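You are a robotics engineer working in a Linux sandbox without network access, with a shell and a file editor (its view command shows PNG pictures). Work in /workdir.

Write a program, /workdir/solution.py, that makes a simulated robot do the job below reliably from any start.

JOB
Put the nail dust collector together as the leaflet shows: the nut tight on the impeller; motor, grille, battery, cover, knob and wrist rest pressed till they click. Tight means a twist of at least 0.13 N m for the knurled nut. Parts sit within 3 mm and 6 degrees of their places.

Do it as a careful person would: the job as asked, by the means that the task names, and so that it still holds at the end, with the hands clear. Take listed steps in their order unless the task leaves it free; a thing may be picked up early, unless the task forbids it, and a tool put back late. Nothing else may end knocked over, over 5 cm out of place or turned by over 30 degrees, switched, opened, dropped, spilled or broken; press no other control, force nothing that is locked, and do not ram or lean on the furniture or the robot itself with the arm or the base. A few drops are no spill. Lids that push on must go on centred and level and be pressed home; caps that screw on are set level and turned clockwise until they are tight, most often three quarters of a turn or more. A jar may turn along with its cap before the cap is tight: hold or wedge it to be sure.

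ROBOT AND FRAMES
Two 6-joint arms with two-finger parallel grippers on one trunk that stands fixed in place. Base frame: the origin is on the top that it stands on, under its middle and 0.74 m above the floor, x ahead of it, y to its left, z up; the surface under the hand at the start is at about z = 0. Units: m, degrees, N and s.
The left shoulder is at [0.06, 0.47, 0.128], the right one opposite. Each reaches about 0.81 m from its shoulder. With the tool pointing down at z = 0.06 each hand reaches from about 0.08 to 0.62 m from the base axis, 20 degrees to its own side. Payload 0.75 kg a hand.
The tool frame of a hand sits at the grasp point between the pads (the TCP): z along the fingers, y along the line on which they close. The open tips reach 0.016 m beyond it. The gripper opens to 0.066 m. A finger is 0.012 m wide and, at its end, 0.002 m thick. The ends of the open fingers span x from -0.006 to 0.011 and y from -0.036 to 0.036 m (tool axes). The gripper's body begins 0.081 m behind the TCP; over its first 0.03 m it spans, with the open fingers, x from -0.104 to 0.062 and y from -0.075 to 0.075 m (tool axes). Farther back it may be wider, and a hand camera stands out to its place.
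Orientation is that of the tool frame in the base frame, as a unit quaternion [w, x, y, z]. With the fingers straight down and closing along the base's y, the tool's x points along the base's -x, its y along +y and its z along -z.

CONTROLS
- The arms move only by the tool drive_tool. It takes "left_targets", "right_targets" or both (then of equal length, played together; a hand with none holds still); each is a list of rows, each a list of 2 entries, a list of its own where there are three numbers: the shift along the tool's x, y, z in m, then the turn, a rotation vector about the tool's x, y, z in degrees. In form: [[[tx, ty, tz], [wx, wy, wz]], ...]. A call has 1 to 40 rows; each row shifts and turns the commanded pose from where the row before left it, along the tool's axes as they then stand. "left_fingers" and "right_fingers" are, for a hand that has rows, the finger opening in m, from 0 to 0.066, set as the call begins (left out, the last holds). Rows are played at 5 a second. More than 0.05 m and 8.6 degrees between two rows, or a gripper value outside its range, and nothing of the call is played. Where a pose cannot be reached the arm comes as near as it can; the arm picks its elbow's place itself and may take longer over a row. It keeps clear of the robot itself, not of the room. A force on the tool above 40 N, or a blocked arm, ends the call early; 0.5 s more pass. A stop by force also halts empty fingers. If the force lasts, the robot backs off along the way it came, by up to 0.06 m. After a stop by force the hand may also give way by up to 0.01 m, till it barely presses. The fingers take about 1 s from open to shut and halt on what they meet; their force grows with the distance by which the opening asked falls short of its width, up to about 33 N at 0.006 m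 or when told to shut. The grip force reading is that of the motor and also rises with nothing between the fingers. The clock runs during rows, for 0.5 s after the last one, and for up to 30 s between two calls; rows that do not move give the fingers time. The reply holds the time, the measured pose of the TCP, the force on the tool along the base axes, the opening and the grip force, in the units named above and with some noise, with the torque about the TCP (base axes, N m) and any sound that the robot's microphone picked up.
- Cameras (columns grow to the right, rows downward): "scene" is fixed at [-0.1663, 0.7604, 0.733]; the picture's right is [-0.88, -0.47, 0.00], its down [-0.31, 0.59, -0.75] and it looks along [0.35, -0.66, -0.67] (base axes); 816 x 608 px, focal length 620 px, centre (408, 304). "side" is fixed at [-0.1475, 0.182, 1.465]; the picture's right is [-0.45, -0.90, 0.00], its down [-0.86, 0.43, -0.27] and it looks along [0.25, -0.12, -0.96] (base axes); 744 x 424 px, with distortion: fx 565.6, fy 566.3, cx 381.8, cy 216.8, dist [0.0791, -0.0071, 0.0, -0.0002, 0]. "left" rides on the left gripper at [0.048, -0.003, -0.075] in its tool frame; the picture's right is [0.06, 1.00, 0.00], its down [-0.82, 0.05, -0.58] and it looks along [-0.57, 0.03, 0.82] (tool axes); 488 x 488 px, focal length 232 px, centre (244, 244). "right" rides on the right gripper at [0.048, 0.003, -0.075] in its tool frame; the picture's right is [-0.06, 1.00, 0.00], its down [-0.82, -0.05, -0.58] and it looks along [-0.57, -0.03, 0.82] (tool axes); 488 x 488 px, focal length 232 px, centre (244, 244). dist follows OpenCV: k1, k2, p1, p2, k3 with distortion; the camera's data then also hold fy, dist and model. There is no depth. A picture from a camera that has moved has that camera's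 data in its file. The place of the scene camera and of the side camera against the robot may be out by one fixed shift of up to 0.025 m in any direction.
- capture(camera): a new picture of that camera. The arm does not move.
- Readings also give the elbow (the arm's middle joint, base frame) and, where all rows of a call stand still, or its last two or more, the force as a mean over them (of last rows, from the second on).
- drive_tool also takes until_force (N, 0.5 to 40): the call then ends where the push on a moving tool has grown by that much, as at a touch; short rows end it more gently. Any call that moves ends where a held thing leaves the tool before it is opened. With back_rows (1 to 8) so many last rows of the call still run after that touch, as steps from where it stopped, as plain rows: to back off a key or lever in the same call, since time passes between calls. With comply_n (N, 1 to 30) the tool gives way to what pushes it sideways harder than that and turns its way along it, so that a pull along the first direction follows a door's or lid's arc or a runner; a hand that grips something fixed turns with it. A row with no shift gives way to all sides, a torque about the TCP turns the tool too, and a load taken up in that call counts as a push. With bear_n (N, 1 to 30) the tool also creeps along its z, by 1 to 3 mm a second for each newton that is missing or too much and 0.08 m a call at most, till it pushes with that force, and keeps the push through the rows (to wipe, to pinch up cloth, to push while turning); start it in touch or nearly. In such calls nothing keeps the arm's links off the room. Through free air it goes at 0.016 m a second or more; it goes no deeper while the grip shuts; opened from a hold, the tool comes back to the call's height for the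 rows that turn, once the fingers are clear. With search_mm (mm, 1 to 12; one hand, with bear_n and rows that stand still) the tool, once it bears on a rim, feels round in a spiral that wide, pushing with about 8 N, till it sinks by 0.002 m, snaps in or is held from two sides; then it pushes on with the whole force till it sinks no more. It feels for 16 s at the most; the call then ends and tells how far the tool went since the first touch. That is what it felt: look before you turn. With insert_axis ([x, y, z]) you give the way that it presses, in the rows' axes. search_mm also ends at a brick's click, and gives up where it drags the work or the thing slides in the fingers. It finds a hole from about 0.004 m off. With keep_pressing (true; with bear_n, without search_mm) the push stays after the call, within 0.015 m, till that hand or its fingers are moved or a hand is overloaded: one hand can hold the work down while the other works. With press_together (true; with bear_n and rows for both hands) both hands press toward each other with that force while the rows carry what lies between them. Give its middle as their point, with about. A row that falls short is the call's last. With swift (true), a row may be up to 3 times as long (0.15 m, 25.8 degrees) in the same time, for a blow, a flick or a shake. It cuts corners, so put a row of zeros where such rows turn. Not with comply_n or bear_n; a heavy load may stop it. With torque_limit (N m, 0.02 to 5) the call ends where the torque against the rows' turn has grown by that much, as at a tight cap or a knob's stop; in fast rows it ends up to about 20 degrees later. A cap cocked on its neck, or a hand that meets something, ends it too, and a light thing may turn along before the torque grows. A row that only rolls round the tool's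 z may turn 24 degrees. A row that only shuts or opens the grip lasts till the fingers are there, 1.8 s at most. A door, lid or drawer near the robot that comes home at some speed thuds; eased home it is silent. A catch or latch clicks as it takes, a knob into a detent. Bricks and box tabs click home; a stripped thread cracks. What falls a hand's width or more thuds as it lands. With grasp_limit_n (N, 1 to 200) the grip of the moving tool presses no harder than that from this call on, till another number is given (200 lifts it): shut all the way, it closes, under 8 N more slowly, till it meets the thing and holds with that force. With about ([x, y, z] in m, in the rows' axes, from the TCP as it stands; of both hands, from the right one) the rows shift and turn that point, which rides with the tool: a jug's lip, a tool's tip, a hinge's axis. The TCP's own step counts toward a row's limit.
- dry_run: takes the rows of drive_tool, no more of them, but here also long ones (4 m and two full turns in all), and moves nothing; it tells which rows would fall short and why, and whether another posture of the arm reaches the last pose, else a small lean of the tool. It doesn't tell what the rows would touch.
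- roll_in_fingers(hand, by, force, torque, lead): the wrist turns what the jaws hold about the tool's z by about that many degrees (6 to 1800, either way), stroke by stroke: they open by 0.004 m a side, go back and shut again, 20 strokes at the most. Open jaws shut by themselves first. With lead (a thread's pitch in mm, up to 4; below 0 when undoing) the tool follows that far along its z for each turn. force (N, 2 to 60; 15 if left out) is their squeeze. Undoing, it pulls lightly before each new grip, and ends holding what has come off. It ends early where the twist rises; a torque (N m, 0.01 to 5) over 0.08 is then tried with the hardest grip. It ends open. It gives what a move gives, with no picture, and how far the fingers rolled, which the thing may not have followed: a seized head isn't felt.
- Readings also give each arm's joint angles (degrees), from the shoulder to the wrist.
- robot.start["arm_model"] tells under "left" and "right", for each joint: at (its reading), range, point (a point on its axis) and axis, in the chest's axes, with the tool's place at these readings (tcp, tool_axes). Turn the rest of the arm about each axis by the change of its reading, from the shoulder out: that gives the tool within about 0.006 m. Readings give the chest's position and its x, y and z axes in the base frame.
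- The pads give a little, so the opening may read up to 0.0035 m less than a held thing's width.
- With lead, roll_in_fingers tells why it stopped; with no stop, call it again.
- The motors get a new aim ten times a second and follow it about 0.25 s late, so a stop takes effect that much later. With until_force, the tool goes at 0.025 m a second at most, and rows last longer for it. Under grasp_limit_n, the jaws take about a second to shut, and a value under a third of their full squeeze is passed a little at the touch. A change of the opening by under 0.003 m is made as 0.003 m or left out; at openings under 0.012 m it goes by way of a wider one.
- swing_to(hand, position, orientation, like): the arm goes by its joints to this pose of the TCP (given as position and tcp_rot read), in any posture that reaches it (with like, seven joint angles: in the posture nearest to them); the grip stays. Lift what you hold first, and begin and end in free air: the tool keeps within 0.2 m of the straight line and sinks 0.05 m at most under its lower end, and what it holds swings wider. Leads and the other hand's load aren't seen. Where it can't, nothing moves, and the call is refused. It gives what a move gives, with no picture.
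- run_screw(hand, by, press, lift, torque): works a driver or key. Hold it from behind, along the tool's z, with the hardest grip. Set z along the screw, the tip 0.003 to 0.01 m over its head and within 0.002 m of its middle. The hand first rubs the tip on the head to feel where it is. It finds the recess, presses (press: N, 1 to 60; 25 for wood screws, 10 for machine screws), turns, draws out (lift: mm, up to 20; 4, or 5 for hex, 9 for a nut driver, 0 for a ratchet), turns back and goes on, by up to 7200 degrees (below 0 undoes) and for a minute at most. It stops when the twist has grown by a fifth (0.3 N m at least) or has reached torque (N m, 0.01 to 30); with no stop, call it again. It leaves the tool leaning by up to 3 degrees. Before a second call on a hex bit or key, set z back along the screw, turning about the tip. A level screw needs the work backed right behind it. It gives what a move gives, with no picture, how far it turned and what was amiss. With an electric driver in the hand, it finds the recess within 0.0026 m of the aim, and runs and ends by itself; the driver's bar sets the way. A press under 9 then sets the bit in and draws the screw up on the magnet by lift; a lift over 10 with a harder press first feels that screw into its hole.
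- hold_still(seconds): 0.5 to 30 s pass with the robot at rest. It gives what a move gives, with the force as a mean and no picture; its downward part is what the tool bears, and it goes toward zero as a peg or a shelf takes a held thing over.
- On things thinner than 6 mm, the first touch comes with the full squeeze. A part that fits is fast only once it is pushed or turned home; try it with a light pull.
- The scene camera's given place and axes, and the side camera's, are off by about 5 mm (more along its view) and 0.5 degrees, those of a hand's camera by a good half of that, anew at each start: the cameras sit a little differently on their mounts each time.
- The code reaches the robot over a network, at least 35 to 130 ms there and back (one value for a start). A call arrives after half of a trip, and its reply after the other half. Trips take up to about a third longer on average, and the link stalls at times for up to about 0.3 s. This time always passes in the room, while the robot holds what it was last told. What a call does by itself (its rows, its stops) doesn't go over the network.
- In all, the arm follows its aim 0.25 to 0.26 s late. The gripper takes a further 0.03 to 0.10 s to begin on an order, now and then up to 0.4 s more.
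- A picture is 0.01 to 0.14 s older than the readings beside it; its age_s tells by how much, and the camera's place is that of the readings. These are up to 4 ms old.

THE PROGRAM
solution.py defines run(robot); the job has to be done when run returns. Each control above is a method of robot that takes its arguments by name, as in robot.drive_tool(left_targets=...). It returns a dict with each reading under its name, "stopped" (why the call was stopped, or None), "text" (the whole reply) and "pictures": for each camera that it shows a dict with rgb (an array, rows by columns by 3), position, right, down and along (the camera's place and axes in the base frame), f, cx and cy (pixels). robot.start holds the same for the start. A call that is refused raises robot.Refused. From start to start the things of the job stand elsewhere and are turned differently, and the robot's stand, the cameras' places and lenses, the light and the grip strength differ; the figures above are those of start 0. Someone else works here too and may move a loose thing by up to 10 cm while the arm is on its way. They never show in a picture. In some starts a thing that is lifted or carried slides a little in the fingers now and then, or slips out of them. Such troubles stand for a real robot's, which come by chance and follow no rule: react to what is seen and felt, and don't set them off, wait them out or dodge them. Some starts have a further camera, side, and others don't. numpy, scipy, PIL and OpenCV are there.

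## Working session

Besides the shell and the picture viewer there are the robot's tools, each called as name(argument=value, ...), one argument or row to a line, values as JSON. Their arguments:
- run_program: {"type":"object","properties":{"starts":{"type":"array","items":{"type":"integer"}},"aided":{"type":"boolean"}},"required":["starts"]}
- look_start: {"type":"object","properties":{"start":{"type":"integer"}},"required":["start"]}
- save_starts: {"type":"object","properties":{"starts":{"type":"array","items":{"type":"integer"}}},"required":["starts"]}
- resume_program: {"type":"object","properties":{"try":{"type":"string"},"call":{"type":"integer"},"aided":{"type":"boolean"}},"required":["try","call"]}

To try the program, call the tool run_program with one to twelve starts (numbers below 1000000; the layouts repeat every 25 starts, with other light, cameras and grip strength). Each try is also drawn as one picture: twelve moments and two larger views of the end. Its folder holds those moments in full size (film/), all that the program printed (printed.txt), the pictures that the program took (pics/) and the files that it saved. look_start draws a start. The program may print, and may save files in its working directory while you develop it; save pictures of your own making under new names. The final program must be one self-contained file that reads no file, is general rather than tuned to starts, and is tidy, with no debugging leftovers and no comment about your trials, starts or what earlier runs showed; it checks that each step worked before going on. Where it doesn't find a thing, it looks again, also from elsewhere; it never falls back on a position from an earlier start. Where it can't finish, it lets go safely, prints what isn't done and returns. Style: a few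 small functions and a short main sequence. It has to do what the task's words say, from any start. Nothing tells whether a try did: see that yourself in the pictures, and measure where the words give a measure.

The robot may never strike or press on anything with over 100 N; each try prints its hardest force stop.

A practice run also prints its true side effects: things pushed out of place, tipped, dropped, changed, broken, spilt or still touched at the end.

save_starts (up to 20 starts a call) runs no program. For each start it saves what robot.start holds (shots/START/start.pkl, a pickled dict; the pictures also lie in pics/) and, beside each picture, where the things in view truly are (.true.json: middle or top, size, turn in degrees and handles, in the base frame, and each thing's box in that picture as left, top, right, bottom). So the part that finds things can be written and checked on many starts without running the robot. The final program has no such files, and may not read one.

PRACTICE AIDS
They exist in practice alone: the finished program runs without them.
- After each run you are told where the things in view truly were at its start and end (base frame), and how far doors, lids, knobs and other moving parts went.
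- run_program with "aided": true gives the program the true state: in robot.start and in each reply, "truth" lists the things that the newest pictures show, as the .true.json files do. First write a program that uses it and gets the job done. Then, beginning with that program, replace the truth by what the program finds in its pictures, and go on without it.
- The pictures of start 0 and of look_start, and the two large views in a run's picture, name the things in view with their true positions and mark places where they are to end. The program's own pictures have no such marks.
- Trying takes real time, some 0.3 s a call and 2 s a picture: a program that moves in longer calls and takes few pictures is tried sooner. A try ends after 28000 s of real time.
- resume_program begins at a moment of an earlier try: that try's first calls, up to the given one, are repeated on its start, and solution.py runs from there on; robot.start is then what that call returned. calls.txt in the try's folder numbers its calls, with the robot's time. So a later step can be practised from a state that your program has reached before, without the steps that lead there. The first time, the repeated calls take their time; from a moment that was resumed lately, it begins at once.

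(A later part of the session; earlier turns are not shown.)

View /workdir/runs/019_start0/film.png

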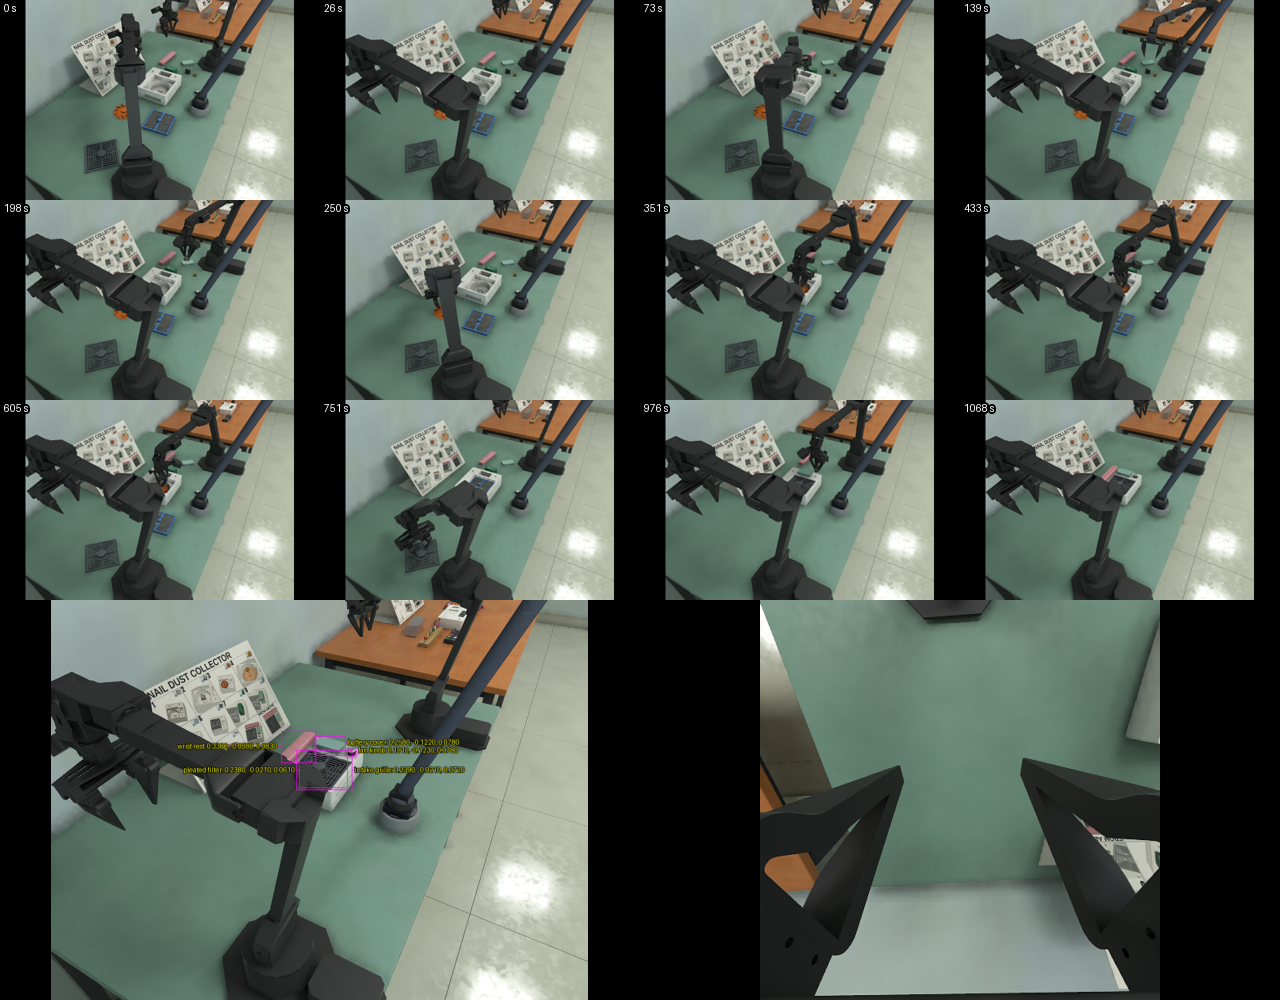

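```bash
cd /workdir; cat runs/019_start0/marks.txt | tr '\n' ';'; python dev/calls.py 019_start0 150 330 | cut -c1-200 | grep -v "^    housing" | head -150
```

```text
48 motor;71 motor;83 over motor;103 impeller;115 over impeller;132 nut;146 over nut;307 filter;320 over filter;337 grille;353 over grille;383 battery;396 over battery;417 cover;430 over cover;455 knob;466 over knob;486 rest;498 over rest;150 r 8 2.2s tips [236.7 -18.2  64.1] z [0.5 1.7] q5 3 F [0.7 1.3 2.3] T -0.05 o 22.4 32.9  
151 r 8 2.1s tips [237.4 -19.8  64. ] z [0.6 1.2] q5 3 F [-1.  -0.2 -2.4] T -0.01 o 22.4 33.0  
152 r 8 2.2s tips [237.9 -18.4  64.2] z [0.7 1.7] q5 3 F [-0.2 -1.8 -0.5] T 0.01 o 22.4 33.2  
    load nut m0.78 [-0.4  0.1  0.9] [ 0.  -0.1 -0. ]
154 r 8 2.6s tips [237.7 -19.8  57.1] z [0.2 0.8] q5 3 F [-0.5  0.9  2.2] T -0.11 o 22.4 32.9  
155 r 8 2.2s tips [237.6 -19.7  57. ] z [0.2 0.8] q5 3 F [-0.4 -0.2 -0.1] T 0.01 o 22.4 33.4  
156 r 8 2.2s tips [237.3 -20.8  57.2] z [0.1 0.5] q5 3 F [-3.8 -5.9 -1.7] T -0.02 o 22.4 33.2  
157 r 8 2.2s tips [237.4 -19.   57.1] z [0.1 0.9] q5 3 F [-0.5 -0.9  0.1] T -0.03 o 22.4 33.2  
    load nut m0.69 [0.  0.1 0.4] [-0.   0.6 -0. ]
159 r 5 1.8s tips [237.3 -19.4  47.5] z [-0.2  0.1] q5 3 F [-1.5 -2.6  2.3] T 0.01 o 22.4 33.1  
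    load nut m0.67 [ 0.  -0.  -0.3] [-0.  -0.2  0. ]
    tap {'name': 'nut', 'way': array([-0.18,  0.46,  6.46, -0.  ,  0.01,  0.  ]), 'spot': array([-0.15, -0.02]), 'force': array([-1.5, -2.6,  2.3])}
161 r 24 8.9s tips [236.5 -24.3  43.5] z [0.6 0.5] q5 160 F [ 1.  -0.8  4.7] T 0.09 o 22.4 33.2 torque_limit=0.1 pop 
162 r 2 1.0s tips [236.5 -24.4  43.5] z [0.6 0.5] q5 160 F [-2.3 -2.6 -0.3] T -0.04 o 22.4 33.3  
163 r 6 1.8s tips [236.4 -24.4  43.5] z [0.5 0.4] q5 160 F [-1.5 -2.3 -1. ] T -0.04 o 22.4 33.2 right_fingers=0.0  
164 r 15 3.6s tips [236.8 -18.6  36.7] z [1.1 2.9] q5 160 F [-1.5 -3.4 25.5] T -0.01 o 22.2 32.7 bear_n=22  
165 r 10 1.0s tips [236.8 -18.9  36.8] z [1.1 2.9] q5 160 F [-1.9 -2.   0.6] T 0.01 o 22.4 32.9 until_force=0.5  stopped in row 2 (right hand): the force on the tool changed by as much as was asked; t
166 r 6 1.9s tips [236.7 -19.   36.9] z [1.1 2.9] q5 160 F [-0.1 -0.9  0.7] T 0.04 o 40.2 0.1 right_fingers=0.04  
167 r 7 2.0s tips [235.6 -21.2  47.8] z [1.1 3. ] q5 160 F [ 0.   0.3 -3.8] T -0.03 o 40.2 0.0  
168 r 15 3.7s tips [236.4 -19.4  51.4] z [1.2 3.4] q5 -160 F [ 2.2  5.2 -1.6] T -0.07 o 40.2 0.1  
170 r 8 2.4s tips [234.5 -22.   46.5] z [-0.1  0.5] q5 -160 F [-3.8 -7.4 -0.6] T 0.02 o 40.2 0.0  
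    stroke {'name': 'nut', 'way': array([-0.39,  1.59,  6.65,  0.01,  0.  ,  0.01])}
171 r 6 1.8s tips [235.  -24.2  50.7] z [-0.  -0.2] q5 -159 F [ 0.4 -0.5 -3.1] T 0.07 o 40.2 0.0  
172 r 7 2.0s tips [235.8 -22.3  42.9] z [0.1 0.5] q5 -159 F [-0.1  1.2  2.7] T -0.06 o 40.2 0.1  
    stroke {'name': 'nut', 'way': array([ 0.89,  1.29,  3.07,  0.01, -0.  , -0.01])}
173 r 7 1.9s tips [234.3 -25.6  50.8] z [-0.1 -0.2] q5 -160 F [ 0.1  1.8 -3.2] T -0.05 o 40.2 0.0  
174 r 7 2.0s tips [235.6 -22.1  44. ] z [0.  0.2] q5 -160 F [-0.4 -1.6  2.1] T -0.01 o 40.2 0.1  
    stroke {'name': 'nut', 'way': array([ 0.71,  1.59,  4.17,  0.  , -0.  ,  0.01])}
175 r 6 1.8s tips [234.  -25.5  49.5] z [-0.4 -0.3] q5 -160 F [-0.2 -0.5 -3.3] T 0.06 o 40.2 0.0  
176 r 6 2.2s tips [233.3 -25.5  50.6] z [-0.5 -0.3] q5 -160 F [-1.2 -1.4  0. ] T 0.06 o 22.6 19.0 right_fingers=0.02  
177 r 40 8.6s tips [238.5 -25.7  45.5] z [0.4 0.4] q5 129 F [3.  4.7 6.5] T 0.15 o 22.6 18.1 torque_limit=0.1  
178 r 6 1.8s tips [236.4 -25.9  45.8] z [-0.1  0.2] q5 160 F [1.2 1.1 4.1] T 0.08 o 22.6 18.8 torque_limit=0.1  
179 r 2 1.0s tips [236.4 -26.   45.8] z [-0.1  0.2] q5 160 F [1.3 2.7 1.1] T -0.01 o 22.6 18.8  
180 r 6 1.7s tips [236.3 -26.   45.9] z [-0.1  0.2] q5 160 F [1.6 4.  0.1] T -0.02 o 22.4 32.6 right_fingers=0.0  
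181 r 15 3.6s tips [236.5 -20.2  36.8] z [0.8 3. ] q5 159 F [-2.1 -4.3 23.6] T 0.03 o 22.4 32.4 bear_n=22  
182 r 10 0.8s tips [236.6 -20.4  37. ] z [0.9 3.1] q5 160 F [-0.9 -0.5  3.6] T 0.01 o 22.4 32.0 until_force=0.5  stopped in row 1 (right hand): the force on the tool changed by as much as was asked; t
183 r 6 2.0s tips [236.5 -20.4  37. ] z [0.9 3.1] q5 160 F [ 0.4  0.5 -0.1] T 0.03 o 40.2 0.0 right_fingers=0.04  
184 r 7 1.9s tips [234.9 -24.5  46.1] z [0.5 2.2] q5 160 F [ 0.4  0.5 -3.3] T 0.04 o 40.2 0.1  
185 r 15 3.6s tips [235.5 -23.2  50. ] z [0.5 2.3] q5 -159 F [-0.6 -2.5 -2.7] T -0.03 o 40.2 0.0  
187 r 7 2.2s tips [236.  -22.   43.9] z [0.1 0.6] q5 -159 F [-1.2 -3.   1.2] T 0.07 o 40.2 0.1  
    stroke {'name': 'nut', 'way': array([ 1.31,  1.28,  4.38,  0.01, -0.01,  0.  ])}
188 r 6 1.8s tips [235.1 -24.2  49.5] z [-0.4 -0.5] q5 -159 F [ 1.3  0.5 -3.8] T 0.08 o 40.2 0.0  
189 r 7 2.0s tips [235.1 -22.4  39.1] z [-0.1  0. ] q5 -159 F [1.2 0.7 2.6] T 0.05 o 40.2 0.0  
    stroke {'name': 'nut', 'way': array([ 0.5 ,  1.04, -0.42, -0.  , -0.  ,  0.  ])}
190 r 6 2.2s tips [235.1 -22.7  38.2] z [-0.1  0. ] q5 -159 F [ 1.2 -0.7  4.3] T 0.07 o 23.0 19.1 right_fingers=0.02  
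191 r 40 9.8s tips [237.1 -22.4  33.7] z [0.2 0.8] q5 129 F [1.2 1.3 8.6] T 0.17 o 22.8 18.7 torque_limit=0.1 snap 
192 r 6 1.8s tips [236.2 -22.5  33.5] z [0.1 0.8] q5 159 F [2.1 3.  7.6] T 0.14 o 22.8 18.3 torque_limit=0.1  
193 r 2 0.9s tips [236.2 -22.6  33.5] z [0.1 0.8] q5 159 F [-1.4 -3.3 -0.6] T -0.02 o 22.8 18.4  
194 r 6 2.0s tips [236.  -23.   33.4] z [0.1 0.7] q5 159 F [0.4 0.2 1.3] T 0.01 o 39.8 0.0 right_fingers=0.04  
195 r 7 2.0s tips [235.  -26.4  39.8] z [-0.5 -0.5] q5 159 F [ 0.4 -0.3 -3.5] T -0.04 o 39.8 0.1  
196 r 15 3.5s tips [235.2 -24.6  42.9] z [-0.4  0. ] q5 -160 F [ 0.9  4.9 -2.1] T -0.03 o 39.8 0.1  
198 r 6 2.0s tips [235.9 -21.8  37.9] z [-0.1  0.2] q5 -160 F [-3.1 -7.9 -0.2] T 0.07 o 39.8 0.0  
    stroke {'name': 'nut', 'way': array([ 1.22,  0.6 , -2.04,  0.  ,  0.  ,  0.  ])}
199 r 7 2.0s tips [234.9 -24.7  47.2] z [-0.3 -0.8] q5 -159 F [ 0.7 -0.6 -4. ] T 0.06 o 39.8 0.1  
200 r 7 1.9s tips [236.1 -20.2  44.5] z [0.2 0.6] q5 -159 F [2.1 2.2 1.8] T 0.08 o 39.8 0.0  
    stroke {'name': 'nut', 'way': array([ 1.34,  2.16,  4.57,  0.01, -0.  , -0.01])}
201 r 6 1.9s tips [234.1 -24.5  53. ] z [ 0.1 -0.1] q5 -159 F [ 0.7 -0.3 -2.8] T -0.03 o 39.8 0.0  
202 r 8 2.2s tips [235.9 -19.9  46.7] z [0.3 0.6] q5 -159 F [0.1 1.6 2.3] T -0.09 o 39.8 0.1  
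    stroke {'name': 'nut', 'way': array([ 1.06,  2.38,  6.77,  0.01, -0.01,  0.01])}
203 r 6 1.8s tips [234.7 -23.9  49.6] z [ 0.1 -0.1] q5 -159 F [ 0.9  2.4 -2.4] T 0.08 o 39.8 0.3  
204 r 6 2.2s tips [234.5 -24.6  51.2] z [-0.1 -0.3] q5 -159 F [-0.3 -0.9 -2.7] T 0.09 o 19.8 0.1 right_fingers=0.02  
205 r 40 8.7s tips [247.1 -26.7  48.1] z [1.2 0.3] q5 130 F [ 2.2 -0.9  4.4] T 0.08 o 19.8 0.1 torque_limit=0.1  
206 r 6 1.7s tips [241.9 -25.8  47.7] z [0.6 0.5] q5 160 F [1.9 1.  3.7] T 0.1 o 19.6 0.1 torque_limit=0.1  
207 r 2 1.0s tips [241.6 -26.2  47.7] z [0.5 0.4] q5 160 F [ 1.   1.6 -0.9] T -0.04 o 19.8 0.0  
208 r 6 2.0s tips [243.4 -26.7  48.1] z [0.8 0.4] q5 160 F [ 1.4  1.  -1.1] T 0.09 o 39.8 0.1 right_fingers=0.04  
209 r 7 2.0s tips [242.6 -28.9  60.1] z [ 0.5 -0.2] q5 160 F [ 0.5 -0.4 -3.8] T 0.03 o 39.8 0.1  
210 r 15 3.5s tips [244. -27.  63.] z [0.9 0.3] q5 -159 F [ 1.4  3.7 -2.2] T -0.11 o 39.8 0.0  
212 r 10 2.8s tips [236.7 -19.8  44. ] z [0.5 0.7] q5 -159 F [0.7 0.3 2.6] T 0.09 o 39.8 0.0  
    stroke {'name': 'nut', 'way': array([ 1.82,  2.72,  4.47,  0.01, -0.01,  0.  ])}
213 r 6 1.8s tips [232.4 -25.3  49.1] z [-0.8 -0.8] q5 -159 F [-1.2 -1.  -4. ] T -0.04 o 39.8 0.0  
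214 r 7 2.0s tips [235.2 -21.3  41.3] z [-0.   0.3] q5 -159 F [-0.6 -0.3  1.3] T -0.07 o 39.8 0.1  
    stroke {'name': 'nut', 'way': array([ 0.43,  1.37,  1.75,  0.01, -0.  ,  0.  ])}
215 r 7 2.0s tips [234.9 -25.6  49.4] z [-0.2 -0.6] q5 -159 F [-0.5  0.1 -3. ] T 0.05 o 39.8 0.0  
216 r 7 2.0s tips [236.5 -20.7  42.5] z [0.3 0.2] q5 -159 F [-0.1  0.6  2.6] T -0.03 o 39.8 0.0  
    stroke {'name': 'nut', 'way': array([ 1.74,  2.  ,  2.97,  0.  , -0.01,  0.  ])}
217 r 7 1.9s tips [233.5 -24.4  47.5] z [-0.6 -0.6] q5 -159 F [-0.8  1.  -2.8] T -0.05 o 39.8 0.1  
218 r 6 2.2s tips [233.6 -23.6  49.9] z [-0.5 -0.3] q5 -159 F [-0.6  1.1 -2.6] T 0.06 o 19.8 0.1 right_fingers=0.02  
219 r 40 8.6s tips [238.5 -24.5  46.9] z [0.1 0.4] q5 130 F [2.5 3.2 7.8] T 0.06 o 19.8 0.1 torque_limit=0.1 pop 
220 r 6 1.8s tips [236.5 -24.9  46.7] z [0.1 0.5] q5 160 F [3.3 4.5 8.2] T 0.11 o 20.0 0.6 torque_limit=0.1  
221 r 2 1.0s tips [236.3 -25.1  46.8] z [-0.1  0.5] q5 160 F [-0.3  0.8 -0.1] T -0.07 o 19.8 0.0  
222 r 6 2.2s tips [236.3 -24.9  46.8] z [-0.2  0.6] q5 160 F [1.6 3.4 1.6] T -0.01 o 0.0 26.1 right_fingers=0.0 snap 
223 r 15 3.5s tips [236.2 -24.6  46.5] z [0.4 2.1] q5 160 F [-2.2 -7.2 24. ] T 0.0 o 0.0 25.9 bear_n=22 pop 
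224 r 10 1.0s tips [236.4 -24.6  46.8] z [0.4 2.1] q5 160 F [-0.3 -0.1  3.1] T -0.03 o 0.0 25.6 until_force=0.5  stopped in row 2 (right hand): the force on the tool changed by as much as was asked; t
225 r 6 2.3s tips [238.2 -24.8  47.1] z [0.6 2.3] q5 160 F [-1.1 -0.8  0. ] T -0.01 o 40.0 0.1 right_fingers=0.04 snap 
226 r 7 2.0s tips [237.4 -27.1  57. ] z [0.3 1.8] q5 160 F [ 0.2  1.  -3.8] T 0.06 o 40.0 0.1  
227 r 15 3.6s tips [236.7 -26.6  59.6] z [0.2 1.8] q5 -159 F [ 0.1  0.2 -2.8] T -0.02 o 40.0 0.1  
229 r 9 2.6s tips [235.  -21.3  42.6] z [-0.1  0.5] q5 -158 F [-2.5 -7.4 -0.3] T 0.1 o 40.0 0.0  
    stroke {'name': 'nut', 'way': array([ 0.28,  0.95,  2.82,  0.01, -0.  , -0.01])}
230 r 7 2.0s tips [234.  -23.8  49.7] z [-0.7 -0.7] q5 -158 F [ 0.8 -0.5 -3.3] T -0.06 o 40.0 0.0  
231 r 7 2.0s tips [234.9 -20.7  39.5] z [-0.2  0.1] q5 -158 F [0.2 1.2 3. ] T -0.06 o 40.0 0.0  
    stroke {'name': 'nut', 'way': array([ 0.27,  1.73, -0.28,  0.  ,  0.  , -0.  ])}
232 r 7 2.0s tips [232.9 -25.9  46.4] z [-0.6 -0.8] q5 -159 F [-1.  -0.7 -4.1] T -0.05 o 40.0 0.1  
233 r 7 1.9s tips [235.8 -20.   43.4] z [0.  0.5] q5 -159 F [ 0.1 -1.8  2. ] T 0.03 o 40.0 0.0  
    stroke {'name': 'nut', 'way': array([ 1.08,  2.27,  3.62,  0.01, -0.  ,  0.  ])}
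234 r 6 1.8s tips [234.3 -23.7  51.2] z [-0.3 -0.2] q5 -159 F [-0.1 -0.1 -2.7] T 0.08 o 40.0 0.1  
235 r 6 2.0s tips [232.6 -23.1  52.4] z [-0.6 -0.2] q5 -158 F [ 0.4 -0.7 -3. ] T 0.0 o 19.0 0.0 right_fingers=0.02  
236 r 40 8.6s tips [232.8 -23.8  46.4] z [-0.1  0. ] q5 130 F [1.9 6.8 1.6] T 0.13 o 19.0 0.0 torque_limit=0.1  
237 r 6 1.8s tips [232.3 -22.7  46.3] z [-0.3  0.3] q5 160 F [3.  7.  1.9] T 0.09 o 19.2 0.5 torque_limit=0.1  
238 r 2 1.0s tips [232.  -23.2  46.4] z [-0.3  0.1] q5 160 F [ 2.2  2.5 -0.8] T 0.06 o 19.0 0.1  
239 r 6 2.1s tips [231.5 -24.3  46.7] z [-0.4 -0.1] q5 160 F [ 0.3 -0.4 -1.3] T 0.01 o 40.0 0.0 right_fingers=0.04  
240 r 7 2.0s tips [230.4 -27.3  58.8] z [-0.8 -0.7] q5 160 F [ 0.6  0.2 -3.7] T 0.04 o 40.0 0.0  
241 r 15 3.7s tips [230.8 -25.8  61.6] z [-0.7 -0.5] q5 -159 F [ 0.8  1.6 -1.8] T -0.09 o 40.0 0.0  
243 r 9 2.6s tips [234.8 -20.1  43.9] z [-0.   0.6] q5 -159 F [-1.4 -1.3  1.3] T -0.01 o 40.0 0.0  
    stroke {'name': 'nut', 'way': array([-0.21,  2.32,  4.04,  0.01, -0.  ,  0.  ])}
244 r 6 1.7s tips [234.3 -24.1  50.7] z [-0.2 -0.3] q5 -159 F [ 0.4  1.2 -2.9] T 0.07 o 40.0 0.0  
245 r 7 2.0s tips [234.2 -20.1  41.7] z [-0.2  0.5] q5 -159 F [1.3 2.  2.8] T 0.06 o 40.0 0.1  
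    stroke {'name': 'nut', 'way': array([-0.72,  2.29,  1.83,  0.01,  0.  , -0.  ])}
246 r 7 2.0s tips [233.6 -24.4  50.9] z [-0.5 -0.4] q5 -159 F [-0.4  1.6 -3.8] T -0.06 o 40.0 0.0  
247 r 7 2.0s tips [235.3 -20.5  43.2] z [-0.1  0.3] q5 -159 F [0.1 0.4 2.4] T -0.02 o 40.0 0.1  
    stroke {'name': 'nut', 'way': array([ 0.4 ,  2.01,  3.34,  0.  ,  0.  , -0.  ])}
248 r 6 1.8s tips [234.4 -24.7  48.1] z [-0.3 -0.7] q5 -159 F [-0.5  0.4 -3.6] T -0.04 o 40.0 0.1  
249 r 6 1.9s tips [234.3 -24.1  49.7] z [-0.4 -0.3] q5 -159 F [ 1.   2.3 -3.5] T -0.09 o 19.0 0.0 right_fingers=0.02  
250 r 40 8.7s tips [237.7 -23.3  45.6] z [0.3 0.7] q5 130 F [3.3 5.4 7.6] T 0.11 o 19.0 0.1 torque_limit=0.1  
251 r 6 1.8s tips [236.2 -23.3  45.4] z [0.1 0.8] q5 159 F [2.8 5.4 7.6] T 0.12 o 18.8 0.0 torque_limit=0.1  
252 r 2 1.0s tips [236.3 -23.4  45.4] z [0.1 1. ] q5 159 F [2.4 4.7 3.5] T 0.02 o 18.8 0.1  
253 r 6 2.2s tips [236.3 -23.9  44.7] z [0.1 0.8] q5 160 F [1.7 4.4 1.2] T 0.0 o 39.8 0.1 right_fingers=0.04  
254 r 7 1.9s tips [235.  -26.9  53.2] z [-0.2  0.2] q5 160 F [-0.3  0.  -3.9] T 0.01 o 39.8 0.1  
255 r 15 3.6s tips [235.3 -25.6  56.4] z [-0.3  0.4] q5 -160 F [ 0.7  1.8 -2.2] T -0.09 o 39.8 0.0  
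257 r 8 2.4s tips [236.5 -21.4  42.6] z [-0.2  0.6] q5 -160 F [ 0.8 -1.1  1.5] T 0.07 o 39.8 0.1  
    stroke {'name': 'nut', 'way': array([ 1.59,  1.29,  2.87,  0.01, -0.  ,  0.01])}
258 r 7 2.0s tips [234.1 -24.1  50.7] z [-0.4 -0.6] q5 -159 F [-0.3  0.  -3.7] T 0.05 o 39.8 0.1  
259 r 7 2.0s tips [234.5 -19.9  41.5] z [-0.4  0.3] q5 -159 F [0.  0.  1.7] T -0.07 o 39.8 0.1  
    stroke {'name': 'nut', 'way': array([-0.4 ,  2.86,  1.86,  0.  ,  0.  , -0.01])}
260 r 7 2.0s tips [233.6 -24.7  47.3] z [-0.5 -0.5] q5 -159 F [ 0.   1.1 -2.8] T -0.07 o 39.8 0.1  
261 r 7 2.0s tips [234.1 -23.5  40.4] z [-0.3  0.1] q5 -159 F [-0.2 -0.9  2.1] T 0.03 o 39.8 0.1  
    stroke {'name': 'nut', 'way': array([-0.78, -0.64,  0.7 ,  0.  ,  0.  ,  0.  ])}
262 r 6 2.1s tips [233.7 -23.3  40.1] z [-0.3  0.1] q5 -159 F [-1.1 -2.2  3.9] T 0.11 o 22.6 18.5 right_fingers=0.02  
263 r 40 8.7s tips [238.3 -23.4  36.2] z [0.1 0.8] q5 130 F [ 0.1 -0.9  1.1] T 0.06 o 22.6 18.4 torque_limit=0.1  
264 r 6 1.8s tips [236.5 -23.3  36. ] z [-0.2  1.1] q5 159 F [ 1.3 -1.9  1.6] T 0.04 o 22.6 18.7 torque_limit=0.1  
265 r 2 1.0s tips [236.5 -23.4  36. ] z [-0.2  1.1] q5 159 F [ 0.1 -1.  -3.8] T -0.01 o 22.6 17.9  
266 r 6 2.0s tips [236.1 -24.6  36. ] z [-0.2  0.8] q5 160 F [-0.5 -1.5 -0.7] T 0.03 o 39.6 0.1 right_fingers=0.04  
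267 r 7 2.0s tips [235.5 -25.6  49.2] z [-0.4  0.5] q5 159 F [ 1.1  1.8 -2.6] T 0.03 o 39.6 0.1  
268 r 15 3.5s tips [236.1 -24.8  52.1] z [-0.3  0.9] q5 -159 F [ 2.3  5.9 -1.5] T -0.08 o 39.6 0.1  
270 r 8 2.4s tips [236.1 -21.6  43.5] z [-0.1  1. ] q5 -159 F [-1.  -4.   1.1] T 0.11 o 39.6 0.1  
    stroke {'name': 'nut', 'way': array([ 1.23,  0.84,  3.89,  0.02, -0.  ,  0.  ])}
271 r 6 1.8s tips [233.4 -26.3  48.8] z [-0.6 -0.9] q5 -159 F [ 0.2 -0.1 -3.2] T 0.06 o 39.6 0.3  
272 r 7 1.9s tips [234.4 -21.   37.8] z [-0.4  0.2] q5 -159 F [1.  4.  1.8] T 0.02 o 39.6 0.2  
    stroke {'name': 'nut', 'way': array([-0.38,  1.69, -1.71,  0.  ,  0.  , -0.  ])}
273 r 7 2.0s tips [233.5 -25.3  47.9] z [-0.9 -1.1] q5 -159 F [-0.6 -0.3 -2.3] T -0.03 o 39.6 0.2  
274 r 7 2.0s tips [235.6 -20.4  43.8] z [-0.1  0.5] q5 -159 F [0.8 2.1 2.3] T -0.04 o 39.6 0.2  
    stroke {'name': 'nut', 'way': array([ 0.74,  2.14,  4.19,  0.01, -0.  , -0.  ])}
275 r 6 1.8s tips [234.1 -24.1  52.6] z [-0.3  0.1] q5 -159 F [ 0.8  2.9 -3.2] T -0.01 o 39.6 0.0  
276 r 6 2.4s tips [234.2 -24.2  53.4] z [-0.2  0.1] q5 -159 F [ 0.3 -0.3 -3.3] T 0.02 o 0.0 25.5 right_fingers=0.0  
277 r 40 8.6s tips [238.  -23.2  45.5] z [-0.1  0.5] q5 130 F [ 3.3  4.5 -0.3] T 0.03 o 0.0 25.8 torque_limit=0.1  
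278 r 6 1.8s tips [235.9 -23.5  45.7] z [-0.4  0.7] q5 159 F [ 3.4  5.9 -0.6] T 0.09 o 0.0 25.8 torque_limit=0.1  
279 r 2 0.9s tips [235.6 -24.1  46.7] z [-0.5  0.4] q5 159 F [-0.5 -3.3 -2.5] T 0.06 o 0.0 26.1  
280 r 6 2.4s tips [235.2 -24.   47.2] z [-0.6  0.4] q5 159 F [-1.  -2.3 -2.5] T 0.03 o 40.0 0.0 right_fingers=0.04  
281 r 7 2.0s tips [234.7 -24.7  63.2] z [-0.7  0.4] q5 160 F [-0.4  0.4 -3.4] T 0.0 o 40.0 0.0  
282 r 15 3.6s tips [235.5 -22.7  66.6] z [-0.4  0.8] q5 -159 F [ 2.   4.5 -1.8] T -0.09 o 40.0 0.1  
284 r 10 2.8s tips [236.2 -19.9  47.9] z [0.2 1.2] q5 -159 F [0.9 0.9 1.8] T 0.05 o 40.0 0.0  
```

```bash
cd /workdir; stat -c '%y %n' solution.py runs/019_start0/* runs/018_start0/film.png runs/018_start5/film.png| cut -c12-19,36-; ls runs/019_start0/pics | grep -c png; sed -n '/^def screw/,/^def click/p' src_016/i_fit.py; grep -n "2\.5\|offset_x\|def grip_on" -A2 src_016/g_plan.py | head -30
```

```text
23:36:02 solution.py
00:00:00 runs/019_start0/calls.txt
23:59:17 runs/019_start0/film
00:00:00 runs/019_start0/film.png
23:58:32 runs/019_start0/log.pkl
23:57:35 runs/019_start0/marks.pkl
23:57:35 runs/019_start0/marks.txt
23:58:23 runs/019_start0/pics
23:58:32 runs/019_start0/printed.txt
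23:36:23 runs/019_start0/solution.py
00:00:00 runs/018_start0/film.png
00:00:00 runs/018_start5/film.png
132
def screw(bench, arm, seat):
    """Runs the nut down in long strokes, with the wrist's axis on the shaft, till it twice stops the hand."""
    nut, arm.load, stops = arm.load, None, 0
    for stroke in range(14):
        arm.fingers(nut.width + 16)
        arm.roll(-160, 22)
        watch_housing(bench, arm, arm.look(), seat)
        tips = bench.housing.place @ seat @ at(z=3)
        note("stroke", name="nut", way=gap(tips, arm.tool @ at(z=TIPS)))
        arm.settle(tips @ at(yaw=heading((inv(tips) @ arm.tool @ DOWN)[:, 0])) @ DOWN, 0.6, at(z=TIPS))
        arm.fingers(nut.width - 3 if stroke < 6 and not stops else 0)
        start = arm.q[5]
        stops = 0 if arm.roll(160, 9, torque_limit=TIGHT) else stops + 1
        print("  stroke", round((arm.q[5] - start) / DEG), arm.reply[arm.side + "_wrist_torque"][2], arm.force, gap(tips, arm.tool @ at(z=15.5))[:3].round(1), round(arm.opening, 1), bench.clicks_due())
        if stops >= 2 and abs(arm.q[5] - start) < 40 * DEG:
            return
    raise GiveUp("it does not come tight")


def click(bench, arm, hold):
24:def grip_on(thing, tips):
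25-    """The pose of a thing in the tool, from the pose of the fingertips on it; the nut is held on the wrist's axis."""
26:    return inv(tips @ DOWN @ at(-0.5 if thing.name == "nut" else -2.5, 0, -TIPS))
27-
28-
```

```bash
cd /workdir; python - <<'E'
import os,glob,re
for run in('019_start0','016_start7','016_start2'):
    fs=sorted(glob.glob(f'runs/{run}/pics/*.png'));t0=os.path.getmtime(fs[0])
    sim={int(l.split()[0]):float(l.split()[1]) for l in open(f'runs/{run}/calls.txt') if l[0].isdigit()}
    print(run,[ (int(os.path.basename(f)[:3]),round(os.path.getmtime(f)-t0)) for f in fs][::5])
    print([(k,round(v)) for k,v in sim.items() if k%30==0])
E
ls runs/019_start0/pics | head -8; uptime
```

```text
019_start0 [(0, 0), (6, 0), (20, 0), (32, 0), (47, 0), (61, 0), (82, 0), (99, 0), (115, 0), (136, 0), (153, 0), (171, 0), (189, 0), (264, 0), (334, 0), (359, 0), (375, 0), (394, 0), (419, 0), (439, 0), (456, 0), (474, 0), (496, 0), (511, 0), (528, 0), (544, 0), (559, 0)]
[(30, 59), (60, 160), (90, 214), (120, 269), (150, 327), (180, 393), (210, 466), (240, 537), (270, 607), (300, 671), (330, 728), (360, 784), (390, 846), (420, 897), (450, 950), (480, 998), (510, 1048)]
016_start7 [(0, 0), (7, 0), (21, 0), (33, 0), (49, 0), (65, 0), (82, 0), (101, 0), (118, 0), (135, 0), (150, 0), (164, 0), (179, 0), (210, 0), (246, 0), (276, 0), (294, 0), (305, 0), (316, 0), (330, 0), (347, 0), (359, 0), (371, 0), (387, 0), (399, 0), (409, 0), (423, 0), (440, 0), (451, 0), (462, 0), (479, 0), (490, 0), (501, 0), (514, 0), (530, 0), (542, 0), (552, 0), (565, 0), (581, 0), (592, 0), (604, 0), (621, 0), (632, 0), (642, 0), (654, 0), (670, 0), (681, 0), (692, 0)]
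[(30, 58), (60, 170), (90, 228), (120, 283), (150, 338), (180, 412), (210, 498), (240, 558), (270, 611), (300, 699), (330, 770), (360, 826), (390, 911), (420, 987), (450, 1043), (480, 1130), (510, 1207), (540, 1263), (570, 1345), (600, 1419), (630, 1475)]
016_start2 [(0, 0), (7, 0), (21, 0), (33, 0), (50, 0), (66, 0), (80, 0), (96, 0), (110, 0), (138, 0), (153, 0), (176, 0), (197, 0), (216, 0), (233, 0), (253, 0), (295, 0), (326, 0), (338, 0), (357, 0), (368, 0), (386, 0), (397, 0), (409, 0), (426, 0), (445, 0), (458, 0), (476, 0), (486, 0), (502, 0), (516, 0), (528, 0), (544, 0), (561, 0), (572, 0), (582, 0), (595, 0), (611, 0), (622, 0), (633, 0), (651, 0), (661, 0), (672, 0), (684, 0), (701, 0), (712, 0), (723, 0), (735, 0), (751, 0), (762, 0), (774, 0), (790, 0), (802, 0), (812, 0), (825, 0), (842, 0), (853, 0), (863, 0), (882, 0), (892, 0), (903, 0), (914, 0), (933, 0), (944, 0), (954, 0), (971, 0)]
[(30, 58), (60, 169), (90, 230), (120, 292), (150, 349), (180, 401), (210, 453), (240, 528), (270, 627), (300, 687), (330, 744), (360, 811), (390, 862), (420, 918), (450, 968), (480, 1017), (510, 1074), (540, 1135), (570, 1190), (600, 1262), (630, 1320), (660, 1381), (690, 1452), (720, 1517), (750, 1572), (780, 1647), (810, 1705), (840, 1766), (870, 1838), (900, 1902)]
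000_left.json
000_left.png
000_right.json
000_right.png
000_scene.json
000_scene.png
000_side.json
000_side.png
 00:03:47 up  5:44,  0 users,  load average: 0.00, 0.03, 0.11
```

```bash
cd /workdir; for r in runs/007* runs/010* runs/016* runs/018*; do echo $r $(stat -c '%y' $r/solution.py | cut -c12-19) $(stat -c '%y' $r/printed.txt | cut -c12-19) $(ls $r/pics | grep -c png) $(tail -1 $r/calls.txt); done
```

```text
runs/007_start0 18:57:05 18:58:59 28 52 94.7 s drive_tool
runs/007_start1 18:56:38 18:58:43 28 52 95.2 s drive_tool
runs/007_start14 18:56:39 18:58:44 28 52 95.2 s drive_tool
runs/007_start17 18:57:06 18:59:04 28 52 94.6 s drive_tool
runs/007_start20 18:57:29 18:59:25 28 52 94.5 s drive_tool
runs/007_start21 18:56:39 18:58:40 28 52 95.9 s drive_tool
runs/007_start23 18:57:31 18:59:24 28 52 95.0 s drive_tool
runs/007_start3 18:56:39 18:58:41 28 52 95.4 s drive_tool
runs/007_start4 18:57:05 18:59:06 28 52 98.0 s drive_tool
runs/007_start7 18:57:03 18:58:56 28 52 93.7 s drive_tool
runs/010_start0 20:15:36 20:16:22 4 43 65.0 s drive_tool
runs/010_start2 20:15:36 20:16:22 4 43 66.5 s drive_tool
runs/016_start0 21:46:50 21:58:44 82 247 516.8 s drive_tool
runs/016_start11 21:46:50 22:12:16 138 532 1138.2 s drive_tool
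runs/016_start2 21:46:50 22:27:36 328 923 1954.4 s drive_tool
runs/016_start7 21:46:49 22:20:00 240 653 1553.1 s drive_tool
runs/018_start0 23:29:26 23:34:58 42 101 256.8 s drive_tool
runs/018_start5 23:29:25 23:31:30 24 47 103.7 s drive_tool
```

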